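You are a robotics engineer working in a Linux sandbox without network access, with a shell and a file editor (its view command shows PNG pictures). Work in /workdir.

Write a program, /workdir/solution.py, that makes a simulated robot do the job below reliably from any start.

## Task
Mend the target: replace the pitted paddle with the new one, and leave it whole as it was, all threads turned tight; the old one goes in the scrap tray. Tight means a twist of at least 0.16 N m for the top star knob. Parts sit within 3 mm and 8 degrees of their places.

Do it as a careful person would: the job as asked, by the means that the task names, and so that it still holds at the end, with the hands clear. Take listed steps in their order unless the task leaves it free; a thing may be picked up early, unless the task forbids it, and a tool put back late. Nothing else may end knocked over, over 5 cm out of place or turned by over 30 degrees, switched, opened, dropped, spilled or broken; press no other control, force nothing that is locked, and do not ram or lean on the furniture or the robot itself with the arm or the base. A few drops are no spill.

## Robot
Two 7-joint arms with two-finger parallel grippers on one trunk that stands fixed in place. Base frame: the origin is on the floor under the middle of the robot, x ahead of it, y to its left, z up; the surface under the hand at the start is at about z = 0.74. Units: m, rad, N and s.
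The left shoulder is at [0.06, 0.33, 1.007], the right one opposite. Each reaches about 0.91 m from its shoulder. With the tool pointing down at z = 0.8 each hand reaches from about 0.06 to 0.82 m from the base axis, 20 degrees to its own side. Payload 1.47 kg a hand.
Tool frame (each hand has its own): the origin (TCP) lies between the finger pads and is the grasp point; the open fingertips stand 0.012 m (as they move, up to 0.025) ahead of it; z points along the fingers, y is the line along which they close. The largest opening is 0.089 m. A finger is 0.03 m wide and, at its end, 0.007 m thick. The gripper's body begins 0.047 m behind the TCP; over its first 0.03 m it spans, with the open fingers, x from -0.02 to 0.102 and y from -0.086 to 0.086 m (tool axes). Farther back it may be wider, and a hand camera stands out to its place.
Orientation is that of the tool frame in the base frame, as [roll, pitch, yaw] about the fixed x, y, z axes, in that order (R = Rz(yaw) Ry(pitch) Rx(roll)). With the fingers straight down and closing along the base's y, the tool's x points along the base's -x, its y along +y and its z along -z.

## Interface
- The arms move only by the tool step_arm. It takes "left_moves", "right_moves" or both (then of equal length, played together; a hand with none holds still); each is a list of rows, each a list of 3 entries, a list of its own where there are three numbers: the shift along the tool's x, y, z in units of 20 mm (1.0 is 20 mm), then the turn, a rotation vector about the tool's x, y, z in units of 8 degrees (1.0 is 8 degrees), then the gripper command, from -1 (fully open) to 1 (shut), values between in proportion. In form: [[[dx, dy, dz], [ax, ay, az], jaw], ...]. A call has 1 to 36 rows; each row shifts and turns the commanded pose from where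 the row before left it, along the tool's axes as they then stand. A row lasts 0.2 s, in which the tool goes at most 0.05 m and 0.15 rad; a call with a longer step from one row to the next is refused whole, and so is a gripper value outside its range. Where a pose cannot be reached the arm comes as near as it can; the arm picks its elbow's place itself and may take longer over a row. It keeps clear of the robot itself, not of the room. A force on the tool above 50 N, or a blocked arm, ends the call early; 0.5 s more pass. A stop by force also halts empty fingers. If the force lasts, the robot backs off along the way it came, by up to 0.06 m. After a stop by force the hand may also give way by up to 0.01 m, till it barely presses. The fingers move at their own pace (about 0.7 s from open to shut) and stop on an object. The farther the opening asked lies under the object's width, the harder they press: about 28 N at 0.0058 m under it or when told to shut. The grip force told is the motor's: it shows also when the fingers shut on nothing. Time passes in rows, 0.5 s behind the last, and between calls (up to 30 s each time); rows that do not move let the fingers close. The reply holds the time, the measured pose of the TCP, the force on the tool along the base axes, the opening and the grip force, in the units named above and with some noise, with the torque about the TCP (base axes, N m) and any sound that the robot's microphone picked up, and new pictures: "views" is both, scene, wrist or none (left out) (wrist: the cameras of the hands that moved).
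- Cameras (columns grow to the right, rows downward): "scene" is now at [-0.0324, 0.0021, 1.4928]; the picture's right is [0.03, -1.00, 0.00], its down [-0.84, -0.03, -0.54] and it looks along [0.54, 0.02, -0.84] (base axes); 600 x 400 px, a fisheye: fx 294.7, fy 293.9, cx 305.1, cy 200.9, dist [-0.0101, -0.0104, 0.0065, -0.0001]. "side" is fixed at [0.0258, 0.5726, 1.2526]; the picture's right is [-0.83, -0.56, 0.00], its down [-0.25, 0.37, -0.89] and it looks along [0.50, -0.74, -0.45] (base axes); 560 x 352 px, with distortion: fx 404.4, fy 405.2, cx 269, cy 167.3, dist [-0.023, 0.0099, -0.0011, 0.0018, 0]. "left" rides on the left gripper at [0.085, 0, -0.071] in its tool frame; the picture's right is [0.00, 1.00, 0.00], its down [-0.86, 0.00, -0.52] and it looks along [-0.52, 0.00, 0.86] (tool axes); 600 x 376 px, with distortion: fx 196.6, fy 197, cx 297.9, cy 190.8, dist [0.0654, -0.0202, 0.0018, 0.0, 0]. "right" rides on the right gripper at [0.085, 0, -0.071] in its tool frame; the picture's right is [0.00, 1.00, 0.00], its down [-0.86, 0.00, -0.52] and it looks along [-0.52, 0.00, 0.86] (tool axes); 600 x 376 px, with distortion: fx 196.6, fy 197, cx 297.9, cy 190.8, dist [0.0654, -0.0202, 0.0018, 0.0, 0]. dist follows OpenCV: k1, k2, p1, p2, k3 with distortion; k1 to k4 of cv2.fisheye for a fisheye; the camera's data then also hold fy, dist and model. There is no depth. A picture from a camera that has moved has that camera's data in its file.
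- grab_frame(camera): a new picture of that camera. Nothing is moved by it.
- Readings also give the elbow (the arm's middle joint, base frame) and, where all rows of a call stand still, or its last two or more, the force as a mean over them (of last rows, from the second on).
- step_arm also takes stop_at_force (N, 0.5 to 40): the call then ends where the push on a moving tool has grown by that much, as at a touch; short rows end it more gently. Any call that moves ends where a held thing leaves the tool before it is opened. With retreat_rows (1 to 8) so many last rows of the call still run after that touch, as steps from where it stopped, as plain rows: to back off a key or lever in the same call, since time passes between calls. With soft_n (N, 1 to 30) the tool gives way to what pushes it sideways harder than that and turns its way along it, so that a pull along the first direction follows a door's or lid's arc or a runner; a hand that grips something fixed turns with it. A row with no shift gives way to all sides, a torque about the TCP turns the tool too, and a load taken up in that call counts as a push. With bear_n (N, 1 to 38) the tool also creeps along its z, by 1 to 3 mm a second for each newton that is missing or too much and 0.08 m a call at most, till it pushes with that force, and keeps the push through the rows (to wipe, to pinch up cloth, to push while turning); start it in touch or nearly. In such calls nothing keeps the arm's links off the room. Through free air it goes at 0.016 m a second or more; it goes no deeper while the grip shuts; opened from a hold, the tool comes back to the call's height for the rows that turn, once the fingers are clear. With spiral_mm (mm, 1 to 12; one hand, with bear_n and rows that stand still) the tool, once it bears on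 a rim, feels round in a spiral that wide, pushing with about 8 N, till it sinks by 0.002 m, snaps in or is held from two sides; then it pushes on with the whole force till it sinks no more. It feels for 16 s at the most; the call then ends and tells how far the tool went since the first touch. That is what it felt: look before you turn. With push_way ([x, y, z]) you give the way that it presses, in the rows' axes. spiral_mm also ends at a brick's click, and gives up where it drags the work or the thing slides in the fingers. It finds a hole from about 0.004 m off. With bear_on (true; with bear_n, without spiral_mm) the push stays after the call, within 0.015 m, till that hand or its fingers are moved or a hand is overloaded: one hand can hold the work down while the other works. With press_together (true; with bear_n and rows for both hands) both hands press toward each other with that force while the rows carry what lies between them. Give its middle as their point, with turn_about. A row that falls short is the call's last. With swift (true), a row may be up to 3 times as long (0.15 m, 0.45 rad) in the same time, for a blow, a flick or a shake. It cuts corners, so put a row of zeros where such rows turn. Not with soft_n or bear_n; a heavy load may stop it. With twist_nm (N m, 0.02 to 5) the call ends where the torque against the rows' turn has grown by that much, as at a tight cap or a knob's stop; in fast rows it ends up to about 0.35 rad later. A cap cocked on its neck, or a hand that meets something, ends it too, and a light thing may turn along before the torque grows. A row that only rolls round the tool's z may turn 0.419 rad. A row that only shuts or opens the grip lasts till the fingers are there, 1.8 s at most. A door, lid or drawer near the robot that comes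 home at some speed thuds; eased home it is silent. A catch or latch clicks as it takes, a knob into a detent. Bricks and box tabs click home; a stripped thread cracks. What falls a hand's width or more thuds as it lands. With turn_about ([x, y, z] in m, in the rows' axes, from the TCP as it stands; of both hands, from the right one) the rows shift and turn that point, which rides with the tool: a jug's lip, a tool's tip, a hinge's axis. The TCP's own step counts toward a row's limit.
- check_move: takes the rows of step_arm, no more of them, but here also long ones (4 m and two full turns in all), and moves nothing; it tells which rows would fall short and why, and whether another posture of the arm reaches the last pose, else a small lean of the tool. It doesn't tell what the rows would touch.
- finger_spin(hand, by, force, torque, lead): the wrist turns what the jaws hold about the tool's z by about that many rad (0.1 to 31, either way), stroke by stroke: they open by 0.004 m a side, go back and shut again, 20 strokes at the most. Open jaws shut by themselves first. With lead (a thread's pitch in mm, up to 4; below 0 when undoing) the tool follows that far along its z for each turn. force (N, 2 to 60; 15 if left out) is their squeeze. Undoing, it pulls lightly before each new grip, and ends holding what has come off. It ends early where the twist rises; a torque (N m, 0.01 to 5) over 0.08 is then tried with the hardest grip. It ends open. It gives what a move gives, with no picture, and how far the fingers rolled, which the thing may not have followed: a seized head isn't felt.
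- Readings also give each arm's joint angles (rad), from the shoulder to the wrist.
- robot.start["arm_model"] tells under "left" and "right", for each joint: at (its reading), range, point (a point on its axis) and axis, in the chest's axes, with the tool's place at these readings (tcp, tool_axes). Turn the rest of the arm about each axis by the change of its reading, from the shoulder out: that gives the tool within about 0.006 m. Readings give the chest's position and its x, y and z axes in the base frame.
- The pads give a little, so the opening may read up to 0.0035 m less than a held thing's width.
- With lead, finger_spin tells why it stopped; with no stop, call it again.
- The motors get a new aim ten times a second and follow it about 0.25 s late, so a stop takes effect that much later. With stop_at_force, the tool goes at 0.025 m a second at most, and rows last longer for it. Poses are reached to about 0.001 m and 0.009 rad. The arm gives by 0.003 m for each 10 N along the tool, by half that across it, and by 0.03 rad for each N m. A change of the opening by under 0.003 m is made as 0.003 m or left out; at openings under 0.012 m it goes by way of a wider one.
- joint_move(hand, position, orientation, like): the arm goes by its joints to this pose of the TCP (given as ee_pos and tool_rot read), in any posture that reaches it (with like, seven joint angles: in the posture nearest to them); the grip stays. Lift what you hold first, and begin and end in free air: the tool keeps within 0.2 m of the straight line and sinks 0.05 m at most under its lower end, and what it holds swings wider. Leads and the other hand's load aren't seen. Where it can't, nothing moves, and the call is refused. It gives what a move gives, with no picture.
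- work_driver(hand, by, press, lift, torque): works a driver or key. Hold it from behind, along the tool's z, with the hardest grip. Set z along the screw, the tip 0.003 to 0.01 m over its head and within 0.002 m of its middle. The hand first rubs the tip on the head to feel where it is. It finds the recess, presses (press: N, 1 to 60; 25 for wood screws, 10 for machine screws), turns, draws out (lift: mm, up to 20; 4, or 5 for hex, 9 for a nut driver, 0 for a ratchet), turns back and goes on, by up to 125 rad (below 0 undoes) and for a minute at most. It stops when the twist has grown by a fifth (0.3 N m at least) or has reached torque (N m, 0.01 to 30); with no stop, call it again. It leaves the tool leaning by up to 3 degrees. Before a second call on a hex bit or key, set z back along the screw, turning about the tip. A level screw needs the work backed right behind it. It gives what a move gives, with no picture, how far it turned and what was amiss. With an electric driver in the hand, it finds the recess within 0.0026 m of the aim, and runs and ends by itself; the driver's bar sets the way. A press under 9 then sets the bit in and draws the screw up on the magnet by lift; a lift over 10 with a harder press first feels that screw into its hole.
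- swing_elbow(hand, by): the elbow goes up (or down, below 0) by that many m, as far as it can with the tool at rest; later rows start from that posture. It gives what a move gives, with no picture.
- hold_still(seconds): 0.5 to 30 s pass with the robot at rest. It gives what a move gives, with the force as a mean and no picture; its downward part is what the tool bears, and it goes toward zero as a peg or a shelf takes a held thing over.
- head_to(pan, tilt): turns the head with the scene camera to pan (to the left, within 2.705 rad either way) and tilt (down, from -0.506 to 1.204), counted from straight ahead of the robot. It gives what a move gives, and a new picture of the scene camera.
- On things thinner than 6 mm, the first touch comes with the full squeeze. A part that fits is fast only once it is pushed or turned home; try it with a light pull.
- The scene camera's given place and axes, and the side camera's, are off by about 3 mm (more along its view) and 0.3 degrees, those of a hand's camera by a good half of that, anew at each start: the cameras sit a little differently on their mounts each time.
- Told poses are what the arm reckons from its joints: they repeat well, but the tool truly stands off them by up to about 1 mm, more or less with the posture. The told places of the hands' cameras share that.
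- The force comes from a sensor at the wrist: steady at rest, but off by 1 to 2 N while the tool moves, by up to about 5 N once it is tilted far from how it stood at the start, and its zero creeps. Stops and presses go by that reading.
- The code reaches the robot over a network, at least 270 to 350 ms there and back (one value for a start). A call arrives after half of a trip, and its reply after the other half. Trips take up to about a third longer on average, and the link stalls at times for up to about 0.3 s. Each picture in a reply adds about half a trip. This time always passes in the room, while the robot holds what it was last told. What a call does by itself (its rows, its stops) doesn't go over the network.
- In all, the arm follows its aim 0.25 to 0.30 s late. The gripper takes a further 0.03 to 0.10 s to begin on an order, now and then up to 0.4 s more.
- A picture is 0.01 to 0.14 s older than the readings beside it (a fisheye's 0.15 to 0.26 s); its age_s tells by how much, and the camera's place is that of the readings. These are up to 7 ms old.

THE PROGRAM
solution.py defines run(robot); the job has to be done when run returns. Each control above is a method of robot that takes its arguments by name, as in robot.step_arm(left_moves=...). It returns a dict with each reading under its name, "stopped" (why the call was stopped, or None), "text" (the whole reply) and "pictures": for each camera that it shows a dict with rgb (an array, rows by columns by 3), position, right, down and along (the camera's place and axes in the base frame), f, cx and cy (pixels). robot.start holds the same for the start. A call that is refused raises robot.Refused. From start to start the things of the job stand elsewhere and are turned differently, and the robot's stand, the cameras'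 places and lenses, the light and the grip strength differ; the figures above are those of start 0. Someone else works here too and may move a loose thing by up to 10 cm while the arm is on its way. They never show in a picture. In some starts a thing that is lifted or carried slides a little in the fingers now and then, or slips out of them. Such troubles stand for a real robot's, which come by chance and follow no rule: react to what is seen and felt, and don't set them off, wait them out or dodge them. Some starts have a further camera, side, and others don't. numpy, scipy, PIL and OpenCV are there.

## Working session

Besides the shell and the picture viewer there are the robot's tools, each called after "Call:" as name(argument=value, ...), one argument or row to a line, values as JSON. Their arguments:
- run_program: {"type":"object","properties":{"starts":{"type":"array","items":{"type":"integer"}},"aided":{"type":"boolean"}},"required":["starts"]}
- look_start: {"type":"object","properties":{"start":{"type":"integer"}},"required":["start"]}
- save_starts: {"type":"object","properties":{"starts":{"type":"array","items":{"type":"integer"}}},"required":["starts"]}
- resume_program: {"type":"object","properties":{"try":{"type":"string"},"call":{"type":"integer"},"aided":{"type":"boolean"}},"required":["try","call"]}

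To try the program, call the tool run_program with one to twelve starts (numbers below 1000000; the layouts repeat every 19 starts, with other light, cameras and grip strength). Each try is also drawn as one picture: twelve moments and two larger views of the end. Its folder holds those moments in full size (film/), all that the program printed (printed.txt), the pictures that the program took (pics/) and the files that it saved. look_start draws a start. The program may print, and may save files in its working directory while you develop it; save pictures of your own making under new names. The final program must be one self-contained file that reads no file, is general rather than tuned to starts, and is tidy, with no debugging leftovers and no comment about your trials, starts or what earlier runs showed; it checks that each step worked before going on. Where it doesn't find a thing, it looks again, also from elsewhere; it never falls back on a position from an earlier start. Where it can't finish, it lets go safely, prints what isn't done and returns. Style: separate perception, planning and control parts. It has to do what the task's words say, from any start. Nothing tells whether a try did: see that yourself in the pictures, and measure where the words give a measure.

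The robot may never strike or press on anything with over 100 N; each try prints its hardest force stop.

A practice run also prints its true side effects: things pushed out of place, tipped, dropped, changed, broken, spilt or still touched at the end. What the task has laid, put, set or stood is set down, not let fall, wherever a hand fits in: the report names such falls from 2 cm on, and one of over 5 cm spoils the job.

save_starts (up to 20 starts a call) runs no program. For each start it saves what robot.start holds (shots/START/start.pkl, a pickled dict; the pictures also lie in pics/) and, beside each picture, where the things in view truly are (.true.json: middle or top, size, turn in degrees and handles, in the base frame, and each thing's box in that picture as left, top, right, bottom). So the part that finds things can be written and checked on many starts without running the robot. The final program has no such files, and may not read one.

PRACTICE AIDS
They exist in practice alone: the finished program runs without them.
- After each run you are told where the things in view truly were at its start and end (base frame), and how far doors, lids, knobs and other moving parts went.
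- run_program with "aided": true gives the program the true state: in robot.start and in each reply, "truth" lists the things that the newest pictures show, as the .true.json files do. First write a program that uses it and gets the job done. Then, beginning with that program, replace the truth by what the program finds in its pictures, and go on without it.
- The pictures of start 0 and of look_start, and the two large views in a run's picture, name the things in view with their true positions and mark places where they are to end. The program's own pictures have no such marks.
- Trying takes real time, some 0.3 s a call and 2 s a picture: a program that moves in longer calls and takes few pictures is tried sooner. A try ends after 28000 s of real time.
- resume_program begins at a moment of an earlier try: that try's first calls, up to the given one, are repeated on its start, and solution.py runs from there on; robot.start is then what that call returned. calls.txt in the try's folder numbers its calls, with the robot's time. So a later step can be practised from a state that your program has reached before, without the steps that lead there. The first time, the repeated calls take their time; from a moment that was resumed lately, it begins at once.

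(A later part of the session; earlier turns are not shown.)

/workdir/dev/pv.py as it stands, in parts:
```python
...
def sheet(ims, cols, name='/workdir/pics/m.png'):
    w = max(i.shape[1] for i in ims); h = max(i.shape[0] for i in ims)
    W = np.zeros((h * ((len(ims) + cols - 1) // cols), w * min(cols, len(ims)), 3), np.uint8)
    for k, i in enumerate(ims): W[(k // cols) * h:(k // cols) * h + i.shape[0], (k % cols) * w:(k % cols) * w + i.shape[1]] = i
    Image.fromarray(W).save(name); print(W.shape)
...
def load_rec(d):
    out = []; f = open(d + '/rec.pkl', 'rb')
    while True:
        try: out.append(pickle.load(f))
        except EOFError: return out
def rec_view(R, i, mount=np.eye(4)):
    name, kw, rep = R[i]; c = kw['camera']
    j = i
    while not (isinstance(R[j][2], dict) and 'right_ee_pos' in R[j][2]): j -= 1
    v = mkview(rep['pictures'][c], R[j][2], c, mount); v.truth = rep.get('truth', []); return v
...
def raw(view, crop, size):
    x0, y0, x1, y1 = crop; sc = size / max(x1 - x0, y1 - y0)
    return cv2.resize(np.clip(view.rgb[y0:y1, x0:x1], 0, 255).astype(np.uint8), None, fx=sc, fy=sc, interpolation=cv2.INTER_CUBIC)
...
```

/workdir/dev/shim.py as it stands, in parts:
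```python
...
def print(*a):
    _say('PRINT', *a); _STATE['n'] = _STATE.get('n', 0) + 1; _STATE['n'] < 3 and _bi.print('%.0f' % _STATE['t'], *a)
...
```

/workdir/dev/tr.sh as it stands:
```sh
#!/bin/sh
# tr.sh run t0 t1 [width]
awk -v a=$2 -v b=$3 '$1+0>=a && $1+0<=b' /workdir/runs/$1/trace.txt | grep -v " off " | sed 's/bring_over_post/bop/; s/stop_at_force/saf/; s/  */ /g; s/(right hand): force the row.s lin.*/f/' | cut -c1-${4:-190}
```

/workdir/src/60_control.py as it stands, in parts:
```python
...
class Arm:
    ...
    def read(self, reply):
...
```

```bash
cd /workdir; dev/tr.sh 027_start58 255 560 190 | grep -v "^ *[0-9.]* *off" | cut -c1-200 | head -150
```

```text
 259.6 #107 rise.<genexpr>.feel r 19 {'saf': 5} [ 0.3936 -0.056 0.9591] F [0.0, 0.2, -1.3] Tz -0.01 w 0.02 
 261.1 #108 lift.go_above.travel r 3 [ 0.3929 -0.0568 0.985 ] F [-0.3, 0.3, -1.2] Tz -0.01 w 0.02 
 264.7 #109 scrap.go_above.travel r 14 [0.3612 0.1525 0.9855] F [-0.2, 0.4, -1.3] Tz -0.02 w 0.02 
 264.7 grip_on pitted paddle change [ 0.8 -1. 1.5 -0.3 -2.3 -0.2] share 0.97 at [0.364 0.156 0.953] err [ 0.4 0.2 -1.5] yaw 58.4/58 tilt 4.7/5
 264.7 refine tray 1 0.97 at [0.385 0.19 0.74 ] err [ 0.1 -0.2 0.4] yaw 90.1/-90 tilt 0.0/0
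 266.6 #111 set_down.go_above.travel r 1 [0.362 0.1505 0.9854] F [-0.1, 0.4, -1.3] Tz -0.01 w 0.02 
 268.4 #112 set_down.lower.move r 5 [0.3618 0.1508 0.8452] F [-0.1, 0.5, -1.0] Tz -0.01 w 0.02 
 271.3 #113 set_down.lower.feel r 10 {'saf': 3} [0.3613 0.1502 0.7978] F [-0.3, 0.2, -1.2] Tz -0.01 w 0.02 
 273.5 #114 set_down.lower.feel r 10 {'saf': 2} [0.3616 0.1506 0.7885] F [0.1, 0.8, -0.2] Tz -0.01 w 0.02 STOP 7 f
 274.8 #115 leave.let_go.grip r 1 [0.3616 0.1505 0.7885] F [-0.2, 0.3, -0.3] Tz -0.01 w 0.0384 
 276.2 #116 lower.leave.move r 3 [0.3573 0.1433 0.8375] F [-0.3, 0.1, -0.8] Tz -0.02 w 0.0384 
 276.2 refine pitted paddle 1 0.95 at [0.365 0.155 0.757] err [-0.1 -0.4 -1.3] yaw 58.6/58 tilt 6.4/8
 278.9 #118 leave.go_above.travel r 6 [0.358 0.143 0.9851] F [0.0, 0.2, -0.3] Tz -0.01 w 0.0384 
 278.9 refine tray 1 0.97 at [0.385 0.19 0.741] err [0. 0.1 0.6] yaw 90.1/-90 tilt 0.0/0
 278.9 ===== put the pitted paddle in the scrap tray True
 278.9 grasp new paddle back 0.277 cost 0.2 open 0.044 [ 0. -0.0222 0. ] yaw -207 room 0.0036
 283.0 #120 close_on.go_above.travel r 12 [ 0.2445 -0.195 0.9847] F [-0.1, 0.2, -0.3] Tz -0.01 w 0.0444 
 283.0 refine stand 1 0.97 at [ 0.393 -0.056 0.74 ] err [ 0.9 0. -0. ] yaw -19.1/-19 tilt 0.0/0
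 283.0 refine new paddle 1 0.97 at [ 0.249 -0.195 0.749] err [ 0.6 -1.1 -0. ] yaw -27.8/-28 tilt 85.6/93
 283.0 grasp new paddle back 0.278 cost 0.0 open 0.044 [ 0. -0.0222 0. ] yaw -207 room 0.0032
 286.1 #122 close_on.hover.move r 6 [ 0.2338 -0.1949 0.8299] F [-0.1, 0.2, -0.2] Tz -0.01 w 0.0444 
 286.1 refine block 2 0.98 at [ 0.384 -0.226 0.739] err [ 1. -1.3 -0.8] yaw -94.6/-94 tilt 0.0/0
 286.1 refine new paddle 2 0.95 at [ 0.25 -0.195 0.749] err [ 0.7 -1.2 -0.2] yaw -28.1/-28 tilt 85.4/93
 286.1 grasp new paddle clutter 0.0170 back 0.278 cost 0.0 open 0.044 [ 0. -0.0222 0. ] yaw -207 room 0.0025
 288.4 #124 close_on.hover.move r 1 [ 0.2381 -0.195 0.8094] F [0.1, 0.4, -0.3] Tz -0.01 w 0.0444 
 291.1 #125 close_on.reach_for.feel r 9 {'saf': 4} [ 0.245 -0.1952 0.7712] F [-0.2, 0.5, -0.1] Tz -0.01 w 0.0444 
 292.6 #126 close_on.reach_for.grip r 1 [ 0.2447 -0.1954 0.7708] F [-0.2, 0.2, -0.3] Tz -0.01 w 0.0 
 292.6 PRINT Trying to put on the new paddle: the fingers did not get hold of the new paddle
 294.0 #127 recover.grip r 1 [ 0.2447 -0.1954 0.7708] F [0.0, 0.2, -0.2] Tz -0.01 w 0.0444 
 302.1 #128 rise.<genexpr>.feel r 36 {'saf': 6} [ 0.2448 -0.1951 0.9502] F [-0.3, 0.1, -0.4] Tz -0.01 w 0.0444 
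 304.4 #129 rise.<genexpr>.feel r 7 {'saf': 6} [ 0.245 -0.1952 0.9848] F [-0.4, 0.2, -0.5] Tz -0.01 w 0.0444 
 310.8 #130 look_near.view_from.travel r 28 [ 0.2932 -0.283 0.9849] F [-0.3, 0.6, -0.3] Tz -0.01 w 0.0444 
 313.0 #132 look_near.view_from.travel r 4 [ 0.2756 -0.1444 0.9851] F [-0.1, 0.3, -0.3] Tz 0.01 w 0.0444 
 313.0 refine new paddle 2 0.00 at [ 0.393 -0.057 0.84 ] err [187.6 173. 86.7] yaw -28.1/-32 tilt 0.1/92
 313.0 refine new paddle 2 0.00 at [ 0.393 -0.057 0.922] err [187.5 173. 169.4] yaw -28.2/-32 tilt 0.0/92
 313.0 refine new paddle 2 0.92 at [ 0.208 -0.229 0.75 ] err [ 1.6 -1.3 -0.4] yaw -32.1/-32 tilt 91.9/92
 313.0 refine new paddle 2 0.00 at [ 0.329 -0.24 0.754] err [50.5 -5.9 1.4] yaw -158.9/-32 tilt 91.8/92
 313.0 refine new paddle 2 0.57 at [ 0.256 -0.198 0.759] err [20.8 11.2 3.6] yaw -81.7/-32 tilt 93.4/92
 313.0 refine new paddle 2 0.56 at [ 0.248 -0.33 0.759] err [ 17.6 -42.2 3.7] yaw 74.9/-32 tilt 87.6/92
 313.0 refine new paddle 2 0.28 at [ 0.178 -0.206 0.753] err [-30.3 20. 1.1] yaw -35.5/-32 tilt 1.3/92
 313.0 refine new paddle 2 0.27 at [ 0.177 -0.212 0.755] err [-29.2 17. 1.2] yaw -29.5/-32 tilt 1.7/92
 313.0 refine new paddle 2 0.15 at [ 0.184 -0.213 0.752] err [-23. 14.1 -2.5] yaw -32.9/-32 tilt 89.7/92
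 313.0 refine new paddle 2 0.29 at [ 0.197 -0.222 0.762] err [-11.1 4.6 11.6] yaw -34.4/-32 tilt 6.5/92
 313.0 refine new paddle 2 0.38 at [ 0.196 -0.22 0.75 ] err [-10.9 6.4 -1. ] yaw -33.4/-32 tilt 88.7/92
 313.0 refine new paddle 2 0.41 at [ 0.207 -0.229 0.763] err [-0.7 -1.7 16.4] yaw -33.3/-32 tilt 11.6/92
 313.0 refine new paddle 2 0.92 at [ 0.208 -0.229 0.75 ] err [ 1.6 -1.3 -0.3] yaw -32.1/-32 tilt 91.9/92
 313.0 refine new paddle 2 0.23 at [ 0.219 -0.236 0.763] err [10.4 -8.5 20.6] yaw -33.1/-32 tilt 15.2/92
 313.0 refine new paddle 2 0.53 at [ 0.219 -0.236 0.756] err [11.5 -7.6 -6.6] yaw -32.1/-32 tilt 86.7/92
 313.0 refine new paddle 2 0.11 at [ 0.233 -0.243 0.76 ] err [ 25.7 -14.6 16.7] yaw -31.1/-32 tilt 14.8/92
 313.0 refine new paddle 2 0.21 at [ 0.234 -0.245 0.752] err [ 27.7 -17.2 -4. ] yaw -31.4/-32 tilt 89.8/92
 313.0 refine new paddle 2 0.14 at [ 0.262 -0.258 0.753] err [-13.2 12.1 4.2] yaw 148.8/-32 tilt 10.3/92
 313.0 refine new paddle 2 0.16 at [ 0.26 -0.261 0.753] err [-15.7 9.5 -1.3] yaw 147.9/-32 tilt 90.0/92
 313.0 refine new paddle 2 0.00 at [ 0.276 -0.269 0.748] err [ 0.2 1.3 -1. ] yaw 148.8/-32 tilt 6.0/92
 313.0 refine new paddle 2 0.29 at [ 0.267 -0.266 0.753] err [-8.4 5. -1.1] yaw 147.9/-32 tilt 90.2/92
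 313.0 refine new paddle 2 0.00 at [ 0.292 -0.278 0.749] err [15.6 -9. -0.7] yaw 150.5/-32 tilt 4.1/92
 313.0 refine new paddle 2 0.00 at [ 0.286 -0.278 0.747] err [ 10.8 -9.9 -15.7] yaw 151.2/-32 tilt 90.8/92
 313.0 refine new paddle 2 0.37 at [ 0.294 -0.279 0.752] err [ 17.9 -10.5 0.7] yaw 151.0/-32 tilt 2.8/92
 313.0 refine new paddle 2 0.15 at [ 0.294 -0.285 0.749] err [ 18.4 -14.3 -8.5] yaw 148.2/-32 tilt 89.4/92
 313.0 refine new paddle 2 0.00 at [ 0.306 -0.279 0.751] err [ 28. -13. -0.4] yaw 155.6/-32 tilt 1.8/92
 313.0 refine new paddle 2 0.17 at [ 0.316 -0.29 0.751] err [ 38.8 -23.3 -4.3] yaw 153.3/-32 tilt 91.8/92
 313.0 grasp new paddle back 0.296 cost 4.0 open 0.035 [ 0.004 -0.0222 0. ] yaw -212 room 0.0061
 322.4 #134 close_on.go_above.travel r 27 [ 0.21 -0.2307 0.9849] F [0.0, 0.5, -0.3] Tz 0.0 w 0.0356 
 322.4 refine stand 1 0.98 at [ 0.393 -0.056 0.74 ] err [ 0.6 -0.1 -0. ] yaw -19.1/-19 tilt 0.0/0
 322.4 refine new paddle 1 0.97 at [ 0.208 -0.229 0.75 ] err [ 1.4 -1.1 0.8] yaw -32.0/-32 tilt 87.8/92
 322.4 grasp new paddle back 0.299 cost 3.4 open 0.035 [ 0.004 -0.0222 0. ] yaw -212 room 0.0060
 325.4 #136 close_on.hover.move r 6 [ 0.2037 -0.2293 0.8324] F [-0.1, 0.2, -0.2] Tz 0.0 w 0.0356 
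 325.4 refine new paddle 2 0.98 at [ 0.209 -0.229 0.746] err [ 1.8 -1.3 -0.8] yaw -32.1/-32 tilt 86.9/92
 325.4 refine new paddle 2 0.35 at [ 0.183 -0.219 0.751] err [-23.6 11. 7. ] yaw -28.5/-32 tilt 16.0/92
 325.4 refine new paddle 2 0.20 at [ 0.187 -0.215 0.753] err [-19.9 12.1 -0.7] yaw -31.9/-32 tilt 89.7/92
 325.4 refine new paddle 2 0.26 at [ 0.2 -0.228 0.765] err [-9.1 1. 26.2] yaw -31.8/-32 tilt 22.5/92
 325.4 refine new paddle 2 0.42 at [ 0.199 -0.223 0.752] err [-7.7 4.9 -5.8] yaw -31.5/-32 tilt 84.9/92
 325.4 refine new paddle 2 0.36 at [ 0.207 -0.232 0.752] err [ 0.8 -2.6 4.9] yaw -29.4/-32 tilt 20.7/92
 325.4 refine new paddle 2 0.98 at [ 0.209 -0.229 0.747] err [ 1.8 -1.3 -0.7] yaw -32.1/-32 tilt 92.7/92
 325.4 refine new paddle 2 0.28 at [ 0.223 -0.235 0.754] err [15.8 -6.4 8.5] yaw -31.6/-32 tilt 13.1/92
 325.4 refine new paddle 2 0.41 at [ 0.219 -0.236 0.752] err [13. -7.9 -1.5] yaw -30.8/-32 tilt 88.0/92
 325.4 refine new paddle 2 0.17 at [ 0.232 -0.24 0.754] err [ 25. -12.4 7.2] yaw -32.5/-32 tilt 10.1/92
 325.4 refine new paddle 2 0.09 at [ 0.235 -0.245 0.753] err [ 27.9 -18.7 -0.9] yaw -33.8/-32 tilt 89.7/92
 325.4 refine new paddle 2 0.12 at [ 0.258 -0.262 0.758] err [-14.2 8.1 19.2] yaw 146.4/-32 tilt 44.2/92
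 325.4 refine new paddle 2 0.15 at [ 0.259 -0.261 0.753] err [-16.3 9.7 2.1] yaw 148.3/-32 tilt 92.6/92
 325.4 refine new paddle 2 0.00 at [ 0.272 -0.271 0.753] err [-2.9 0.4 -1.1] yaw 146.2/-32 tilt 13.0/92
 325.4 refine new paddle 2 0.23 at [ 0.27 -0.268 0.752] err [-5.2 3. -0.1] yaw 147.8/-32 tilt 91.8/92
 325.4 refine new paddle 2 0.34 at [ 0.288 -0.279 0.751] err [12.7 -9.3 2.6] yaw 148.9/-32 tilt 12.3/92
 325.4 refine new paddle 2 0.11 at [ 0.282 -0.279 0.749] err [ 8.5 -7.2 -12.9] yaw 145.0/-32 tilt 91.1/92
 325.4 refine new paddle 2 0.31 at [ 0.296 -0.284 0.753] err [ 20.9 -14.2 5.1] yaw 149.1/-32 tilt 12.3/92
 325.4 refine new paddle 2 0.08 at [ 0.296 -0.284 0.75 ] err [ 19.8 -14.4 -4.2] yaw 149.2/-32 tilt 90.1/92
 325.4 refine new paddle 2 0.27 at [ 0.301 -0.284 0.758] err [ 25.3 -16. 12.3] yaw 151.0/-32 tilt 12.9/92
 325.4 refine new paddle 2 0.15 at [ 0.312 -0.289 0.749] err [ 36. -22. -10.6] yaw 152.6/-32 tilt 94.4/92
 325.4 refine new paddle 2 0.98 at [ 0.209 -0.229 0.746] err [ 1.8 -1.3 -0.8] yaw -32.1/-32 tilt 87.1/92
 325.4 grasp new paddle clutter -0.0050 back 0.301 cost 5.6 open 0.035 [ 0.008 -0.0242 0. ] yaw -212 room 0.0034
 329.4 #138 close_on.hover.move r 1 [ 0.206 -0.2295 0.8212] F [-0.2, 0.3, -0.2] Tz 0.0 w 0.0356 right hand out of reach, approached as far as the arm can: row 1 (row 1: joint 2, 4 at its end
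 330.5 #139 close_on.hover.move r 1 [ 0.2063 -0.2291 0.8199] F [-0.6, 0.1, -0.2] Tz 0.01 w 0.0356 right hand out of reach, approached as far as the arm can: row 1 (row 1: joint 2, 4 at its e
 330.5 PRINT Trying to put on the new paddle: the right arm did not get where it was sent
 331.5 #140 recover.grip r 1 [ 0.2066 -0.2296 0.82 ] F [-0.3, 0.3, -0.3] Tz 0.0 w 0.0356 
 339.2 #141 rise.<genexpr>.feel r 34 {'saf': 6} [ 0.207 -0.2291 0.9851] F [-0.2, 0.2, -0.5] Tz 0.0 w 0.0356 
 344.9 #142 rise.<genexpr>.feel r 24 {'saf': 6} [ 0.2068 -0.2296 1.1 ] F [-0.3, 0.3, -0.5] Tz -0.01 w 0.0356 
 351.0 #143 recover.reposture r 0 [ 0.3201 -0.3599 1.1003] F [-0.4, 0.4, -0.2] Tz 0.0 w 0.0356 
 351.0 grasp new paddle back 0.310 cost 7.2 open 0.035 [ 0. -0.0274 0. ] yaw -212 room 0.0054
 357.1 #144 close_on.go_above.travel r 24 [ 0.205 -0.2278 0.9845] F [-0.4, 0.2, -0.3] Tz 0.0 w 0.0356 
 357.1 refine stand 1 0.98 at [ 0.393 -0.057 0.74 ] err [ 0.6 -0.7 -0. ] yaw -19.1/-19 tilt 0.0/0
 357.1 refine new paddle 1 0.99 at [ 0.209 -0.229 0.746] err [ 1.5 -1.6 -0.3] yaw -32.0/-32 tilt 86.8/92
 357.1 grasp new paddle back 0.310 cost 6.7 open 0.035 [ 0. -0.0274 0. ] yaw -211 room 0.0051
 361.4 #146 close_on.hover.move r 6 [ 0.1953 -0.2241 0.8338] F [-0.1, 0.2, -0.5] Tz 0.0 w 0.0356 
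 361.4 refine new paddle 2 0.98 at [ 0.209 -0.229 0.746] err [ 1.7 -1.4 -0.8] yaw -32.2/-32 tilt 87.2/92
 361.4 refine new paddle 2 0.36 at [ 0.178 -0.214 0.75 ] err [-27.9 14.7 2.7] yaw -29.9/-32 tilt 13.2/92
 361.4 refine new paddle 2 0.18 at [ 0.185 -0.216 0.754] err [-21.1 12.7 -0.4] yaw -29.9/-32 tilt 87.8/92
 361.4 refine new paddle 2 0.26 at [ 0.198 -0.227 0.76 ] err [-10.9 2.4 22.2] yaw -32.3/-32 tilt 24.6/92
 361.4 refine new paddle 2 0.43 at [ 0.198 -0.223 0.752] err [-7.9 4.9 -4.3] yaw -31.0/-32 tilt 86.1/92
 361.4 refine new paddle 2 0.41 at [ 0.206 -0.232 0.752] err [ 0.4 -3. 3.2] yaw -30.1/-32 tilt 21.3/92
 361.4 refine new paddle 2 0.98 at [ 0.209 -0.229 0.746] err [ 1.7 -1.4 -0.7] yaw -32.1/-32 tilt 92.5/92
 361.4 refine new paddle 2 0.16 at [ 0.22 -0.236 0.752] err [12.5 -7.7 8.4] yaw -32.4/-32 tilt 18.7/92
 361.4 refine new paddle 2 0.36 at [ 0.219 -0.236 0.754] err [13.1 -8.2 0.5] yaw -31.3/-32 tilt 89.2/92
 361.4 refine new paddle 2 0.11 at [ 0.233 -0.242 0.754] err [ 25.3 -15.2 7.1] yaw -33.7/-32 tilt 13.6/92
 361.4 refine new paddle 2 0.09 at [ 0.236 -0.246 0.753] err [ 28.8 -18.9 0.1] yaw -33.1/-32 tilt 91.2/92
 361.4 refine new paddle 2 0.12 at [ 0.259 -0.263 0.757] err [-14.4 8.9 12.5] yaw 145.5/-32 tilt 42.3/92
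 361.4 refine new paddle 2 0.15 at [ 0.26 -0.261 0.754] err [-15.6 9.2 3. ] yaw 148.4/-32 tilt 90.0/92
 361.4 refine new paddle 2 0.00 at [ 0.271 -0.27 0.751] err [-3.7 0.8 -0.1] yaw 146.9/-32 tilt 12.9/92
 361.4 refine new paddle 2 0.23 at [ 0.269 -0.267 0.753] err [-6.3 3.5 1.1] yaw 148.1/-32 tilt 92.0/92
 361.4 refine new paddle 2 0.37 at [ 0.289 -0.279 0.75 ] err [13.3 -9.4 1.3] yaw 149.0/-32 tilt 12.3/92
 361.4 refine new paddle 2 0.13 at [ 0.283 -0.279 0.748] err [ 9.6 -7.5 -15. ] yaw 145.3/-32 tilt 89.6/92
 361.4 refine new paddle 2 0.32 at [ 0.296 -0.284 0.755] err [ 20.5 -14.1 8.5] yaw 149.0/-32 tilt 13.0/92
 361.4 refine new paddle 2 0.13 at [ 0.295 -0.285 0.753] err [ 20. -13.8 2.7] yaw 146.8/-32 tilt 90.7/92
 361.4 refine new paddle 2 0.31 at [ 0.298 -0.284 0.757] err [ 22.2 -14.8 10.3] yaw 149.7/-32 tilt 12.4/92
 361.4 refine new paddle 2 0.13 at [ 0.312 -0.29 0.749] err [ 35.6 -22.5 -10. ] yaw 153.0/-32 tilt 94.0/92
 361.4 refine new paddle 2 0.98 at [ 0.209 -0.229 0.746] err [ 1.7 -1.4 -0.8] yaw -32.2/-32 tilt 87.2/92
 361.4 grasp new paddle clutter -0.0040 back 0.303 cost 10.8 open 0.035 [ 0.008 -0.0274 0. ] yaw -212 room 0.0063
 365.3 #148 close_on.hover.move r 1 [ 0.1953 -0.2248 0.8339] F [-0.1, 0.1, -0.4] Tz 0.0 w 0.0356 right hand out of reach, approached as far as the arm can: row 1 (row 1: joint 2, 4 at its en
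 365.3 PRINT Trying to put on the new paddle: the right arm did not get where it was sent
 366.4 #149 recover.grip r 1 [ 0.1953 -0.2248 0.8339] F [-0.1, 0.1, -0.5] Tz 0.0 w 0.0356 
 373.4 #150 rise.<genexpr>.feel r 31 {'saf': 6} [ 0.1951 -0.2249 0.9845] F [-0.2, 0.2, -0.7] Tz -0.01 w 0.0356 
 379.1 #151 rise.<genexpr>.feel r 24 {'saf': 6} [ 0.1944 -0.2249 1.0992] F [0.1, 0.3, -0.6] Tz -0.01 w 0.0356 
 385.4 #152 recover.reposture r 0 [ 0.3195 -0.3597 1.0999] F [0.1, 0.4, -0.3] Tz -0.01 w 0.0356 
 385.4 grasp new paddle back 0.310 cost 8.0 open 0.035 [ 0. -0.0274 0. ] yaw -212 room 0.0051
 391.4 #153 close_on.go_above.travel r 24 [ 0.2047 -0.2281 0.985 ] F [0.1, 0.0, -0.1] Tz 0.0 w 0.0356 
 391.4 refine stand 1 0.97 at [ 0.392 -0.057 0.74 ] err [ 0.4 -0.6 -0. ] yaw -19.1/-19 tilt 0.0/0
 391.4 refine new paddle 1 0.99 at [ 0.208 -0.23 0.746] err [ 1.2 -1.7 -0. ] yaw -31.9/-32 tilt 86.8/92
 391.4 grasp new paddle back 0.311 cost 7.5 open 0.035 [ 0. -0.0274 0. ] yaw -211 room 0.0047
 395.8 #155 close_on.hover.move r 6 [ 0.1934 -0.2249 0.8357] F [-0.1, 0.1, -0.3] Tz -0.01 w 0.0356 right hand out of reach, approached as far as the arm can: row 6 (row 6: joint 2, 4 at its 
 397.0 #156 close_on.hover.move r 1 [ 0.1936 -0.2246 0.8336] F [0.0, 0.4, -0.2] Tz -0.02 w 0.0356 
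 397.0 refine new paddle 2 0.97 at [ 0.209 -0.229 0.746] err [ 1.6 -1.2 -0.9] yaw -32.2/-32 tilt 87.1/92
 397.0 refine new paddle 2 0.33 at [ 0.18 -0.216 0.751] err [-26.2 13.2 6.1] yaw -29.8/-32 tilt 14.7/92
 397.0 refine new paddle 2 0.17 at [ 0.184 -0.216 0.752] err [-21.5 13.1 -1.9] yaw -29.6/-32 tilt 87.1/92
 397.0 refine new paddle 2 0.32 at [ 0.198 -0.227 0.756] err [-10.8 2.4 16.6] yaw -31.6/-32 tilt 22.0/92
 397.0 refine new paddle 2 0.43 at [ 0.198 -0.223 0.752] err [-8. 5. -4.2] yaw -31.1/-32 tilt 85.9/92
 397.0 refine new paddle 2 0.38 at [ 0.206 -0.232 0.752] err [ 0.6 -2.7 2. ] yaw -29.4/-32 tilt 20.7/92
 397.0 refine new paddle 2 0.97 at [ 0.209 -0.229 0.746] err [ 1.6 -1.2 -0.8] yaw -32.1/-32 tilt 92.4/92
 397.0 refine new paddle 2 0.27 at [ 0.221 -0.234 0.753] err [13.8 -5.8 8. ] yaw -32.1/-32 tilt 14.4/92
 397.0 refine new paddle 2 0.36 at [ 0.219 -0.236 0.754] err [12.7 -8.1 0.4] yaw -31.5/-32 tilt 90.4/92
 397.0 refine new paddle 2 0.20 at [ 0.232 -0.239 0.755] err [ 25.3 -11.6 7.6] yaw -31.9/-32 tilt 8.8/92
 397.0 refine new paddle 2 0.09 at [ 0.236 -0.246 0.752] err [ 29. -19.5 -1.5] yaw -33.9/-32 tilt 88.3/92
 397.0 refine new paddle 2 0.12 at [ 0.258 -0.262 0.756] err [-14.6 9. 15.4] yaw 145.8/-32 tilt 43.2/92
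```

```bash
cd /workdir; grep -n "PRINT\|=====" runs/027_start68/trace.txt | cut -c1-160; dev/tr.sh 027_start68 484 560 170 | grep -v "^ *[0-9.]* *off" | awk '!/refine/ || $5>0.6' | cut -c1-170 | head -70
```

```text
71:  34.3 ===== find the target and the new paddle True
176: 184.1 ===== unscrew the knob True
213: 219.2 ===== take off the yellow paddle True
250: 247.7 ===== take off the sleeve True
289: 281.9 ===== put the pitted paddle in the scrap tray True
334: 328.9 ===== put on the new paddle True
378: 367.8 ===== put back the sleeve True
399: 389.9 PRINT Trying to put back the yellow paddle: the part slipped out of the fingers
532: 489.5 ===== put back the yellow paddle True
539: 492.4 PRINT Trying to screw the knob on tight: the knob is not where it was
588: 504.0 PRINT Trying to screw the knob on tight: there is no room to grip the knob
645: 542.2 PRINT Trying to screw the knob on tight: there is no room to grip the knob
702: 581.3 PRINT Trying to screw the knob on tight: there is no room to grip the knob
759: 619.7 PRINT Trying to screw the knob on tight: there is no room to grip the knob
816: 657.9 PRINT Trying to screw the knob on tight: there is no room to grip the knob
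895: 706.9 PRINT Trying to screw the knob on tight: there is no room to grip the knob
952: 746.4 PRINT Trying to screw the knob on tight: there is no room to grip the knob
953: 746.4 ===== screw the knob on tight False
956: 761.5 ===== let go and draw back True
957: 761.5 PRINT Not done: screw the knob on tight; check the scrap tray; check the target
 484.6 #211 put_on.slide_on.feel r 1 {'saf': 3} [ 0.6221 -0.0803 0.905 ] F [-0.2, 0.7, 0.6] Tz -0.01 w 0.0199 STOP 1 f
 484.6 refine stand 1 0.99 at [ 0.622 -0.081 0.741] err [-0.1 0.7 0.6] yaw -97.5/-97 tilt 0.0/0
 486.5 #213 leave.let_go.grip r 1 [ 0.6221 -0.0803 0.905 ] F [0.1, 0.4, 0.2] Tz -0.01 w 0.0384 
 488.0 #214 put_on.leave.move r 3 [ 0.6215 -0.0809 0.9552] F [0.5, 0.3, 0.0] Tz 0.0 w 0.0384 
 489.5 #215 leave.go_above.travel r 3 [ 0.6212 -0.0806 0.9851] F [0.4, 0.6, 0.0] Tz 0.0 w 0.0384 
 489.5 refine yellow paddle 1 0.97 at [ 0.622 -0.081 0.886] err [-0. 0.6 1.8] yaw -96.6/-96 tilt 0.6/3
 489.5 ===== put back the yellow paddle True
 489.5 grasp knob back 0.165 cost 0.0 open 0.052 [0. 0. 0.0217] yaw -270 room 0.0128
 492.4 #217 close_on.go_above.travel r 3 [ 0.4925 -0.083 0.9853] F [0.4, 0.5, 0.1] Tz 0.0 w 0.0512 
 492.4 refine stand 1 0.99 at [ 0.622 -0.081 0.741] err [0.2 1. 0.5] yaw -97.5/-97 tilt 0.0/0
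 492.4 PRINT Trying to screw the knob on tight: the knob is not where it was
 501.8 #219 look_near.view_from.travel r 35 [ 0.5039 -0.1519 0.9847] F [0.6, 0.5, 0.3] Tz 0.0 w 0.0512 
 504.0 #221 look_near.view_from.travel r 4 [ 0.4794 -0.0142 0.9845] F [0.4, -0.2, 0.2] Tz -0.01 w 0.0512 
 504.0 refine knob 2 0.63 at [0.469 0.042 0.759] err [-1.6 -0.9 4.6] yaw -33.1/-170 tilt 170.0/61
 504.0 refine knob 2 0.62 at [0.469 0.042 0.758] err [-1.7 -1. 4.3] yaw -97.6/-170 tilt 169.8/61
 504.0 refine knob 2 0.66 at [0.471 0.042 0.753] err [ 0.2 -0.7 -0.7] yaw -164.1/-170 tilt 59.9/61
 504.0 refine knob 2 0.64 at [0.469 0.042 0.758] err [-1.7 -1. 3.8] yaw -54.0/-170 tilt 82.0/61
 504.0 refine knob 2 0.64 at [0.469 0.042 0.758] err [-1.6 -0.8 4.3] yaw 143.9/-170 tilt 169.2/61
 504.0 refine knob 2 0.64 at [0.471 0.042 0.753] err [ 0.1 -0.8 -1. ] yaw -167.2/-170 tilt 60.6/61
 504.0 refine knob 2 0.71 at [0.471 0.043 0.754] err [-0.1 0.3 0.2] yaw -163.7/-170 tilt 62.4/61
 504.0 refine knob 2 0.73 at [0.47 0.044 0.755] err [-0.7 0.7 1.2] yaw -73.7/-170 tilt 64.8/61
 504.0 refine knob 2 0.63 at [0.47 0.042 0.755] err [-1.1 -0.5 0.8] yaw -55.7/-170 tilt 82.7/61
 504.0 refine knob 2 0.61 at [0.47 0.043 0.752] err [-0.9 -0.4 -1.7] yaw -42.9/-170 tilt 88.7/61
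 504.0 PRINT Trying to screw the knob on tight: there is no room to grip the knob
 518.1 #223 survey.view_from.travel r 9 [ 0.3188 -0.3603 1.0982] F [0.7, 0.4, 0.1] Tz 0.0 w 0.0512 
 522.2 #225 survey.view_from.travel r 9 [ 0.3289 -0.0004 1.0987] F [0.8, 0.6, 0.0] Tz -0.01 w 0.0512 
 528.8 #227 survey.view_from.travel r 22 [ 0.5384 -0.0598 1.1003] F [0.5, 0.2, 0.2] Tz -0.01 w 0.0512 
 532.0 #229 survey.view_from.travel r 9 [ 0.5494 -0.42 1.0993] F [0.6, 0.2, -0.3] Tz -0.02 w 0.0512 
 540.0 #231 look_near.view_from.travel r 25 [ 0.4968 -0.0226 0.9842] F [0.6, 0.4, 0.1] Tz -0.01 w 0.0512 
 542.2 #233 look_near.view_from.travel r 4 [0.4443 0.1067 0.9838] F [0.4, -0.1, -0.1] Tz -0.01 w 0.0512 
 542.2 refine knob 2 0.78 at [0.471 0.043 0.755] err [-0.4 0.3 1.4] yaw -168.6/-170 tilt 59.0/61
 542.2 refine knob 2 0.69 at [0.468 0.043 0.758] err [-2.9 -0.3 4.5] yaw -172.1/-170 tilt 80.0/61
 542.2 refine knob 2 0.66 at [0.471 0.043 0.756] err [-0.4 -0. 1.8] yaw -141.4/-170 tilt 59.2/61
 542.2 refine knob 2 0.83 at [0.47 0.043 0.755] err [-0.6 0.4 1. ] yaw -164.9/-170 tilt 61.5/61
 542.2 refine knob 2 0.82 at [0.47 0.044 0.755] err [-0.8 0.5 1.4] yaw -73.3/-170 tilt 62.6/61
 542.2 refine knob 2 0.77 at [0.47 0.043 0.756] err [-1.1 0.1 2.1] yaw -166.0/-170 tilt 70.1/61
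 542.2 refine knob 2 0.75 at [0.469 0.043 0.757] err [-1.7 0.2 2.8] yaw -62.6/-170 tilt 72.5/61
 542.2 PRINT Trying to screw the knob on tight: there is no room to grip the knob
 557.2 #235 survey.view_from.travel r 12 [ 0.3177 -0.3609 1.0981] F [0.2, 0.2, -0.1] Tz -0.02 w 0.0512 
```

```bash
cd /workdir; dev/tr.sh 027_start68 380 392 170 | grep -v "^ *[0-9.]* *off" | cut -c1-190 | head -20; grep -n "top star knob" -o runs/027_start68/trace.txt | head -1
cat > /tmp/q.py <<'EOF'
exec(open('/workdir/dev/pv.py').read())
R=load_rec('runs/027_start68'); last=None
for i,r in enumerate(R):
    if isinstance(r[2],dict):
        T=[t for t in r[2].get('truth',[]) if t['name']=='top star knob' and 'centre' in t]
        if T and i>80 and (T[0]['centre'],T[0]['tilt'])!=last: last=(T[0]['centre'],T[0]['tilt']); print(i,r[2].get('time_s'),last)
ims=[raw(rec_view(R,i),(0,0,600,376),600) for i in (220,222,232,234)]
sheet(ims,2)
EOF
python3 /tmp/q.py
```

```text
 380.5 #165 close_on.hover.move r 6 [ 0.4833 -0.1424 0.8349] F [1.1, 0.4, 0.6] Tz -0.02 w 0.0389 
 380.5 refine yellow paddle 2 0.96 at [ 0.481 -0.155 0.753] err [0.4 0.5 1.3] yaw -120.5/-120 tilt 10.1/8
 380.5 grasp yellow paddle clutter 1.0000 back 0.178 cost 0.0 open 0.038 [0. 0. 0.0223] yaw -300 room 0.0077
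 382.5 #167 close_on.hover.move r 1 [ 0.4836 -0.1445 0.8149] F [0.7, 0.2, 0.6] Tz -0.03 w 0.0389 
 385.0 #168 close_on.reach_for.feel r 8 {'saf': 4} [ 0.4823 -0.1513 0.7749] F [0.5, 0.2, 0.7] Tz -0.03 w 0.0389 
 386.5 #169 close_on.reach_for.grip r 1 [ 0.4822 -0.1512 0.7751] F [0.3, 0.3, 0.7] Tz -0.03 w 0.0199 
 388.2 #170 rise.<genexpr>.feel r 4 {'saf': 5} [ 0.4817 -0.1516 0.795 ] F [0.4, 0.3, -0.2] Tz -0.01 w 0.0199 
 389.9 #171 lift.go_above.travel r 7 [ 0.482 -0.1515 0.9576] F [0.8, 0.4, 0.3] Tz -0.04 w 0.0 STOP 5 (right hand): the held thing left the tool; the commanded pose is now
 389.9 PRINT Trying to put back the yellow paddle: the part slipped out of the fingers
 391.3 #172 abandon.let_go.grip r 1 [ 0.4822 -0.1514 0.9578] F [0.3, 0.0, 0.3] Tz -0.02 w 0.038 
81 215.1 ([0.492, -0.084, 0.754], 0)
171 389.9 ([0.473, 0.041, 0.755], 59)
172 391.3 ([0.471, 0.043, 0.754], 61)
(752, 1200, 3)
```

View /workdir/pics/m.png

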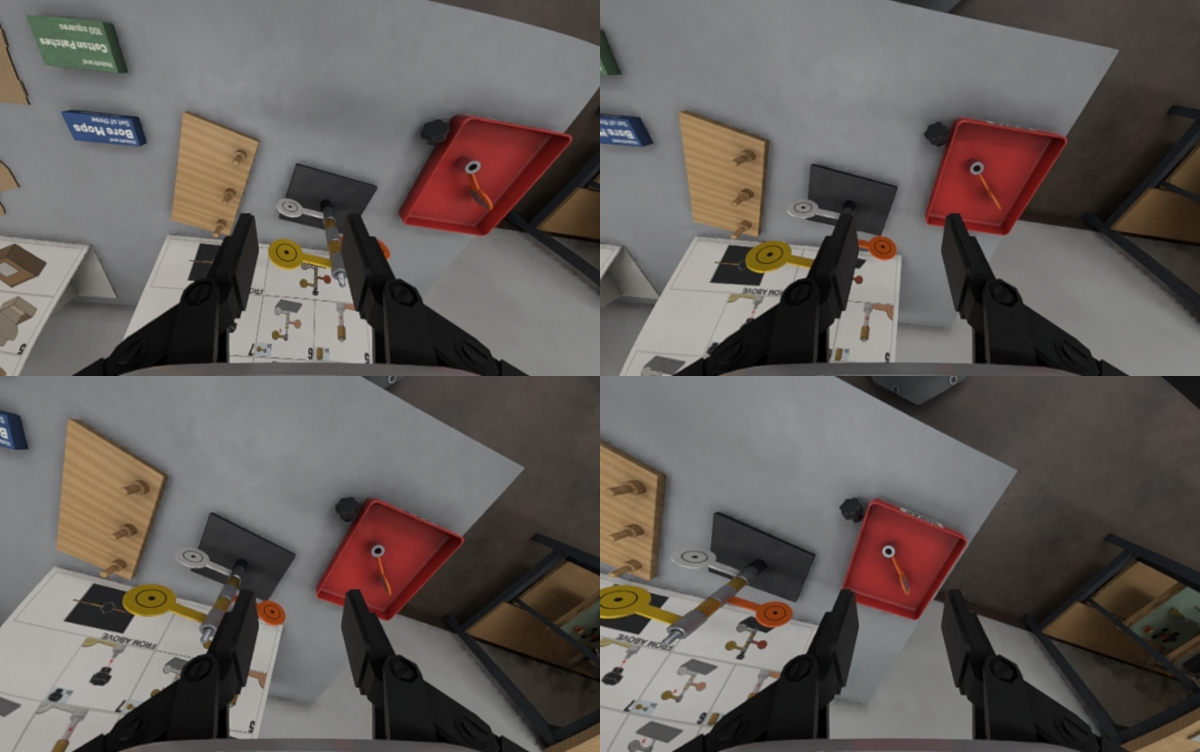

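```bash
cd /workdir; cat > /tmp/q.py <<'EOF'
exec(open('/workdir/dev/pv.py').read())
R=load_rec('runs/027_start58'); m=R[0][2]['arm_model']['right']
for k,v in m.items(): print(k,v)
EOF
python3 /tmp/q.py; grep -h "out of reach" runs/0[12]*/trace.txt | cut -c1-220 | awk '{$1="";$2=""; print}' | sort | uniq | head -50; python3 - <<'EOF'
exec(open('/workdir/dev/pv.py').read())
R=load_rec('runs/027_start58')
for i in (125,138,139,155): print(R[i][2]['right_joint angles'], R[i][2]['right_elbow'], R[i][2]['text'][-420:] if i==139 else '')
EOF
```

```text
at [1.01665, -0.40125, -0.34645, 1.98217, -0.13369, 1.53903, -2.44259]
range [[-3.05433, 3.05433], [-2.02458, 2.05949], [-3.05433, 3.05433], [-0.05236, 3.15905], [-3.05433, 3.05433], [-1.65806, 3.10669], [-3.05433, 3.05433]]
point [[0.06, -0.33, 0.0], [0.06, -0.33, 0.0], [-0.0002, -0.4273, 0.2697], [0.0389, -0.398, 0.289], [0.3092, -0.1838, 0.355], [0.3092, -0.1838, 0.355], [0.3674, -0.1349, 0.258]]
axis [[0.0, 0.0, 1.0], [-0.8504, 0.5262, 0.0], [-0.2055, -0.3321, 0.9206], [-0.6353, 0.7608, 0.1326], [0.7645, 0.6439, -0.0315], [-0.6442, 0.7648, -0.0006], [0.0006, -0.0004, -1.0]]
slides [False, False, False, False, False, False, False]
tcp [0.3674, -0.1349, 0.1082]
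tool_axes [[-1.0, -0.0009, -0.0006], [-0.0009, 1.0, -0.0004], [0.0006, -0.0004, -1.0]]
  bring_over_post.stand_up.move l 11 [0.4483 0.0537 1.0221] F [2.0, -0.6, 0.7] Tz -0.33 w 0.0029 left hand out of reach, approached as far as the arm can: row 5 (row 5: joint 2, 7 at its end (1 is at the shoul
  bring_over_post.stand_up.move l 11 [0.4484 0.0535 1.0209] F [-0.5, 0.3, -0.2] Tz 0.05 w 0.0033 left hand out of reach, approached as far as the arm can: row 5 (row 5: joint 2, 7 at its end (1 is at the shoul
  bring_over_post.stand_up.move l 11 [0.4484 0.0538 1.021 ] F [0.2, -0.4, 0.8] Tz -0.06 w 0.0032 left hand out of reach, approached as far as the arm can: row 5 (row 5: joint 2, 7 at its end (1 is at the shoul
  bring_over_post.stand_up.move l 11 [0.45 0.0539 1.0202] F [-0.1, 1.1, 0.1] Tz 0.01 w 0.0032 left hand out of reach, approached as far as the arm can: row 5 (row 5: joint 2, 7 at its end (1 is at the should
  bring_over_post.stand_up.move l 11 [0.4504 0.0544 1.0209] F [-1.0, 0.3, -1.0] Tz 0.16 w 0.0032 left hand out of reach, approached as far as the arm can: row 5 (row 5: joint 2, 7 at its end (1 is at the shoul
  bring_over_post.stand_up.move l 2 [0.448 0.0728 1.0238] F [0.0, 0.3, 0.0] Tz -0.02 w 0.03 left hand out of reach, approached as far as the arm can: row 1 (row 1: joint 2, 7 at its end (1 is at the shoulder)
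  bring_over_post.stand_up.move l 2 [0.4483 0.0643 1.0238] F [2.1, -0.6, 0.7] Tz -0.33 w 0.03 left hand out of reach, approached as far as the arm can: row 1 (row 1: joint 2, 7 at its end (1 is at the shoulder
  bring_over_post.stand_up.move l 2 [0.4485 0.0651 1.0222] F [0.5, -0.7, 0.7] Tz -0.1 w 0.03 left hand out of reach, approached as far as the arm can: row 1 (row 1: joint 2, 7 at its end (1 is at the shoulder)
  bring_over_post.stand_up.move l 2 [0.4494 0.0644 1.0215] F [-0.1, 1.1, -0.3] Tz 0.01 w 0.03 left hand out of reach, approached as far as the arm can: row 1 (row 1: joint 2, 7 at its end (1 is at the shoulder
  bring_over_post.stand_up.move l 2 [0.4504 0.0649 1.0224] F [-0.9, 0.2, -0.8] Tz 0.15 w 0.03 left hand out of reach, approached as far as the arm can: row 1 (row 1: joint 2, 7 at its end (1 is at the shoulder
  close_on.hover.move r 1 [ 0.1909 -0.2231 0.8406] F [0.0, 0.2, -0.4] Tz 0.0 w 0.0444 right hand out of reach, approached as far as the arm can: row 1 (row 1: joint 2, 4 at its end (1 is at the shoulder); sho
  close_on.hover.move r 1 [ 0.1924 -0.2257 0.8434] F [0.0, 0.2, -0.5] Tz 0.0 w 0.0444 right hand out of reach, approached as far as the arm can: row 1 (row 1: joint 2, 4 at its end (1 is at the shoulder); sho
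  close_on.hover.move r 1 [ 0.1929 -0.225 0.8429] F [0.0, 0.2, -0.3] Tz 0.0 w 0.0444 right hand out of reach, approached as far as the arm can: row 1 (row 1: joint 2, 4 at its end (1 is at the shoulder); sho
  close_on.hover.move r 1 [ 0.1937 -0.2246 0.8336] F [-0.1, 0.3, -0.1] Tz -0.01 w 0.0444 right hand out of reach, approached as far as the arm can: row 1 (row 1: joint 2, 4 at its end (1 is at the shoulder);
  close_on.hover.move r 1 [ 0.194 -0.2244 0.8344] F [0.1, 0.2, -0.3] Tz 0.0 w 0.0352 right hand out of reach, approached as far as the arm can: row 1 (row 1: joint 2, 4 at its end (1 is at the shoulder); sho
  close_on.hover.move r 1 [ 0.1953 -0.2248 0.8339] F [-0.1, 0.1, -0.4] Tz 0.0 w 0.0356 right hand out of reach, approached as far as the arm can: row 1 (row 1: joint 2, 4 at its end (1 is at the shoulder); sh
  close_on.hover.move r 1 [ 0.1966 -0.2242 0.8316] F [0.2, 0.3, -0.4] Tz -0.01 w 0.0356 right hand out of reach, approached as far as the arm can: row 1 (row 1: joint 2, 4 at its end (1 is at the shoulder); s
  close_on.hover.move r 1 [ 0.206 -0.2295 0.8212] F [-0.2, 0.3, -0.2] Tz 0.0 w 0.0356 right hand out of reach, approached as far as the arm can: row 1 (row 1: joint 2, 4 at its end (1 is at the shoulder); sh
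  close_on.hover.move r 1 [ 0.2063 -0.2291 0.8199] F [-0.6, 0.1, -0.2] Tz 0.01 w 0.0356 right hand out of reach, approached as far as the arm can: row 1 (row 1: joint 2, 4 at its end (1 is at the shoulder); s
  close_on.hover.move r 6 [ 0.1907 -0.2227 0.8406] F [-0.2, 0.1, -0.5] Tz 0.0 w 0.0444 right hand out of reach, approached as far as the arm can: row 6 (row 6: joint 2, 4 at its end (1 is at the shoulder); sh
  close_on.hover.move r 6 [ 0.1916 -0.2257 0.8455] F [0.0, -0.1, -0.6] Tz 0.01 w 0.0444 right hand out of reach, approached as far as the arm can: row 6 (row 6: joint 2, 4 at its end (1 is at the shoulder); s
  close_on.hover.move r 6 [ 0.1929 -0.226 0.8452] F [0.3, 0.3, -0.4] Tz 0.01 w 0.0444 right hand out of reach, approached as far as the arm can: row 6 (row 6: joint 2, 4 at its end (1 is at the shoulder); sh
  close_on.hover.move r 6 [ 0.1934 -0.2249 0.8357] F [-0.1, 0.1, -0.3] Tz -0.01 w 0.0356 right hand out of reach, approached as far as the arm can: row 6 (row 6: joint 2, 4 at its end (1 is at the shoulder);
  close_on.hover.move r 6 [ 0.1935 -0.224 0.8365] F [0.1, 0.5, -0.4] Tz -0.01 w 0.0356 right hand out of reach, approached as far as the arm can: row 6 (row 6: joint 2, 4 at its end (1 is at the shoulder); s
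  close_on.hover.move r 6 [ 0.6139 -0.1045 0.8477] F [0.3, -1.3, 0.0] Tz -0.04 w 0.0484 right hand out of reach, approached as far as the arm can: row 6 (row 6: joint 1 at its end (1 is at the shoulder); shor
  hover.go_above.travel r 36 [0.5181 0.1158 0.9834] F [0.7, 0.5, -0.8] Tz -0.01 w 0.0363 right hand out of reach, approached as far as the arm can: row 22 (row 22: the arm is stretched; short by 0.001 m and 0.
  hover.go_above.travel r 6 [0.5168 0.1155 0.9838] F [0.4, 0.2, 0.2] Tz -0.01 w 0.0363 right hand out of reach, approached as far as the arm can: row 1 (row 1: the arm is stretched; short by 0.001 m and 0.122
  look_near.view_from.travel r 10 [ 0.287 -0.1831 0.9849] F [0.5, 0.2, 0.4] Tz -0.01 w 0.052 right hand out of reach, approached as far as the arm can: row 9 (row 9: joint 1, 7 at its end (1 is at the should
  look_near.view_from.travel r 2 [ 0.2882 -0.1826 0.9851] F [0.6, 0.2, 0.3] Tz -0.01 w 0.052 right hand out of reach, approached as far as the arm can: row 1 (row 1: joint 1, 7 at its end (1 is at the shoulde
  look_near.view_from.travel r 2 [ 0.2891 -0.1825 0.985 ] F [0.3, 0.0, 0.1] Tz -0.01 w 0.052 right hand out of reach, approached as far as the arm can: row 1 (row 1: joint 1, 7 at its end (1 is at the shoulde
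  look_near.view_from.travel r 2 [ 0.29 -0.184 0.986] F [0.4, 0.2, 0.1] Tz -0.01 w 0.052 right hand out of reach, approached as far as the arm can: row 1 (row 1: joint 1, 7 at its end (1 is at the shoulder);
  look_near.view_from.travel r 2 [ 0.2909 -0.1841 0.9862] F [0.2, -0.1, 0.5] Tz -0.01 w 0.052 right hand out of reach, approached as far as the arm can: row 1 (row 1: joint 1, 7 at its end (1 is at the should
  look_near.view_from.travel r 2 [ 0.2917 -0.1846 0.9859] F [0.3, 0.2, 0.5] Tz 0.0 w 0.052 right hand out of reach, approached as far as the arm can: row 1 (row 1: joint 1, 7 at its end (1 is at the shoulder)
  look_near.view_from.travel r 33 [0.6023 0.0134 0.9843] F [-0.1, -0.2, -0.3] Tz -0.01 w 0.0268 right hand out of reach, approached as far as the arm can: row 2 (row 2: the arm is stretched; short by 0.002 m a
  look_near.view_from.travel r 4 [0.1483 0.0649 0.9848] F [0.3, 0.0, 0.7] Tz -0.01 w 0.052 right hand out of reach, approached as far as the arm can: row 3 (row 3: the arm would meet the robot's body; short by
  look_near.view_from.travel r 4 [0.3469 0.2333 0.9849] F [-0.2, 0.1, -0.4] Tz 0.0 w 0.0199 right hand out of reach, approached as far as the arm can: row 4 (row 4: the arm would meet the other arm; short by 0
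  look_near.view_from.travel r 4 [0.3471 0.234 0.9868] F [0.1, -0.1, -1.1] Tz 0.0 w 0.0199 right hand out of reach, approached as far as the arm can: row 4 (row 4: the arm would meet the other arm; short by 0
  look_near.view_from.travel r 4 [0.3475 0.2339 0.985 ] F [0.1, 0.1, -1.0] Tz -0.01 w 0.0199 right hand out of reach, approached as far as the arm can: row 4 (row 4: the arm would meet the other arm; short by
  look_near.view_from.travel r 4 [0.3475 0.2343 0.985 ] F [0.0, 0.1, -0.9] Tz 0.01 w 0.0199 right hand out of reach, approached as far as the arm can: row 4 (row 4: the arm would meet the other arm; short by 0
  look_near.view_from.travel r 4 [0.3477 0.2335 0.9845] F [0.0, 0.0, -0.6] Tz 0.0 w 0.0199 right hand out of reach, approached as far as the arm can: row 4 (row 4: the arm would meet the other arm; short by 0.
  look_near.view_from.travel r 4 [0.3489 0.2326 0.9848] F [-0.2, 0.0, -0.9] Tz 0.01 w 0.0199 right hand out of reach, approached as far as the arm can: row 4 (row 4: the arm would meet the other arm; short by
  rise.<genexpr>.feel r 23 {'stop_at_force': 6} [ 0.6146 -0.1072 0.8684] F [-0.2, -1.4, 0.1] Tz -0.02 w 0.0484 right hand out of reach, approached as far as the arm can: row 3 (row 3: joint 1 at its end (1 is
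  rise.<genexpr>.feel r 24 {'stop_at_force': 6} [0.5161 0.1146 0.9883] F [0.3, 0.2, 0.0] Tz -0.01 w 0.0363 right hand out of reach, approached as far as the arm can: row 2 (row 2: the arm is stretched; short by
  rise.<genexpr>.feel r 24 {'stop_at_force': 6} [0.6008 0.0128 0.9935] F [-0.2, 0.0, -0.4] Tz -0.01 w 0.0268 right hand out of reach, approached as far as the arm can: row 3 (row 3: the arm is stretched; short
  rise.<genexpr>.feel r 28 {'stop_at_force': 6} [ 0.6144 -0.1053 0.8582] F [0.0, -1.3, 0.1] Tz -0.02 w 0.0484 right hand out of reach, approached as far as the arm can: row 3 (row 3: joint 1 at its end (1 is a
[1.011, -0.464, -0.592, 3.138, -1.016, 0.407, 1.88] [0.0361, -0.424, 1.289] 
[1.604, -2.009, -1.213, 3.157, -1.339, 2.032, 2.115] [0.1178, -0.601, 0.8991] 
[1.607, -2.012, -1.22, 3.163, -1.354, 2.04, 2.121] [0.1191, -0.6011, 0.898] 2, 3.163, -1.354, 2.04, 2.121]
right_elbow: [0.1191, -0.6011, 0.898]
right hand out of reach, approached as far as the arm can: row 1 (row 1: joint 2, 4 at its end (1 is at the shoulder); short by 0.01 m and 0.035 rad)
right joints allow a turn about the tool's z of: [0.873, -5.061]
chest position: [-0.0001, 0.0001, 1.0072]
chest axes: [[1.0, 0.0, 0.0], [0.0, 1.0, 0.0], [0.0, 0.0, 1.0]]
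head pan, tilt: [-0.223, 1.03]
[1.768, -2.018, -1.054, 3.164, -1.229, 2.079, 2.257] [0.1589, -0.5909, 0.9042] 
```

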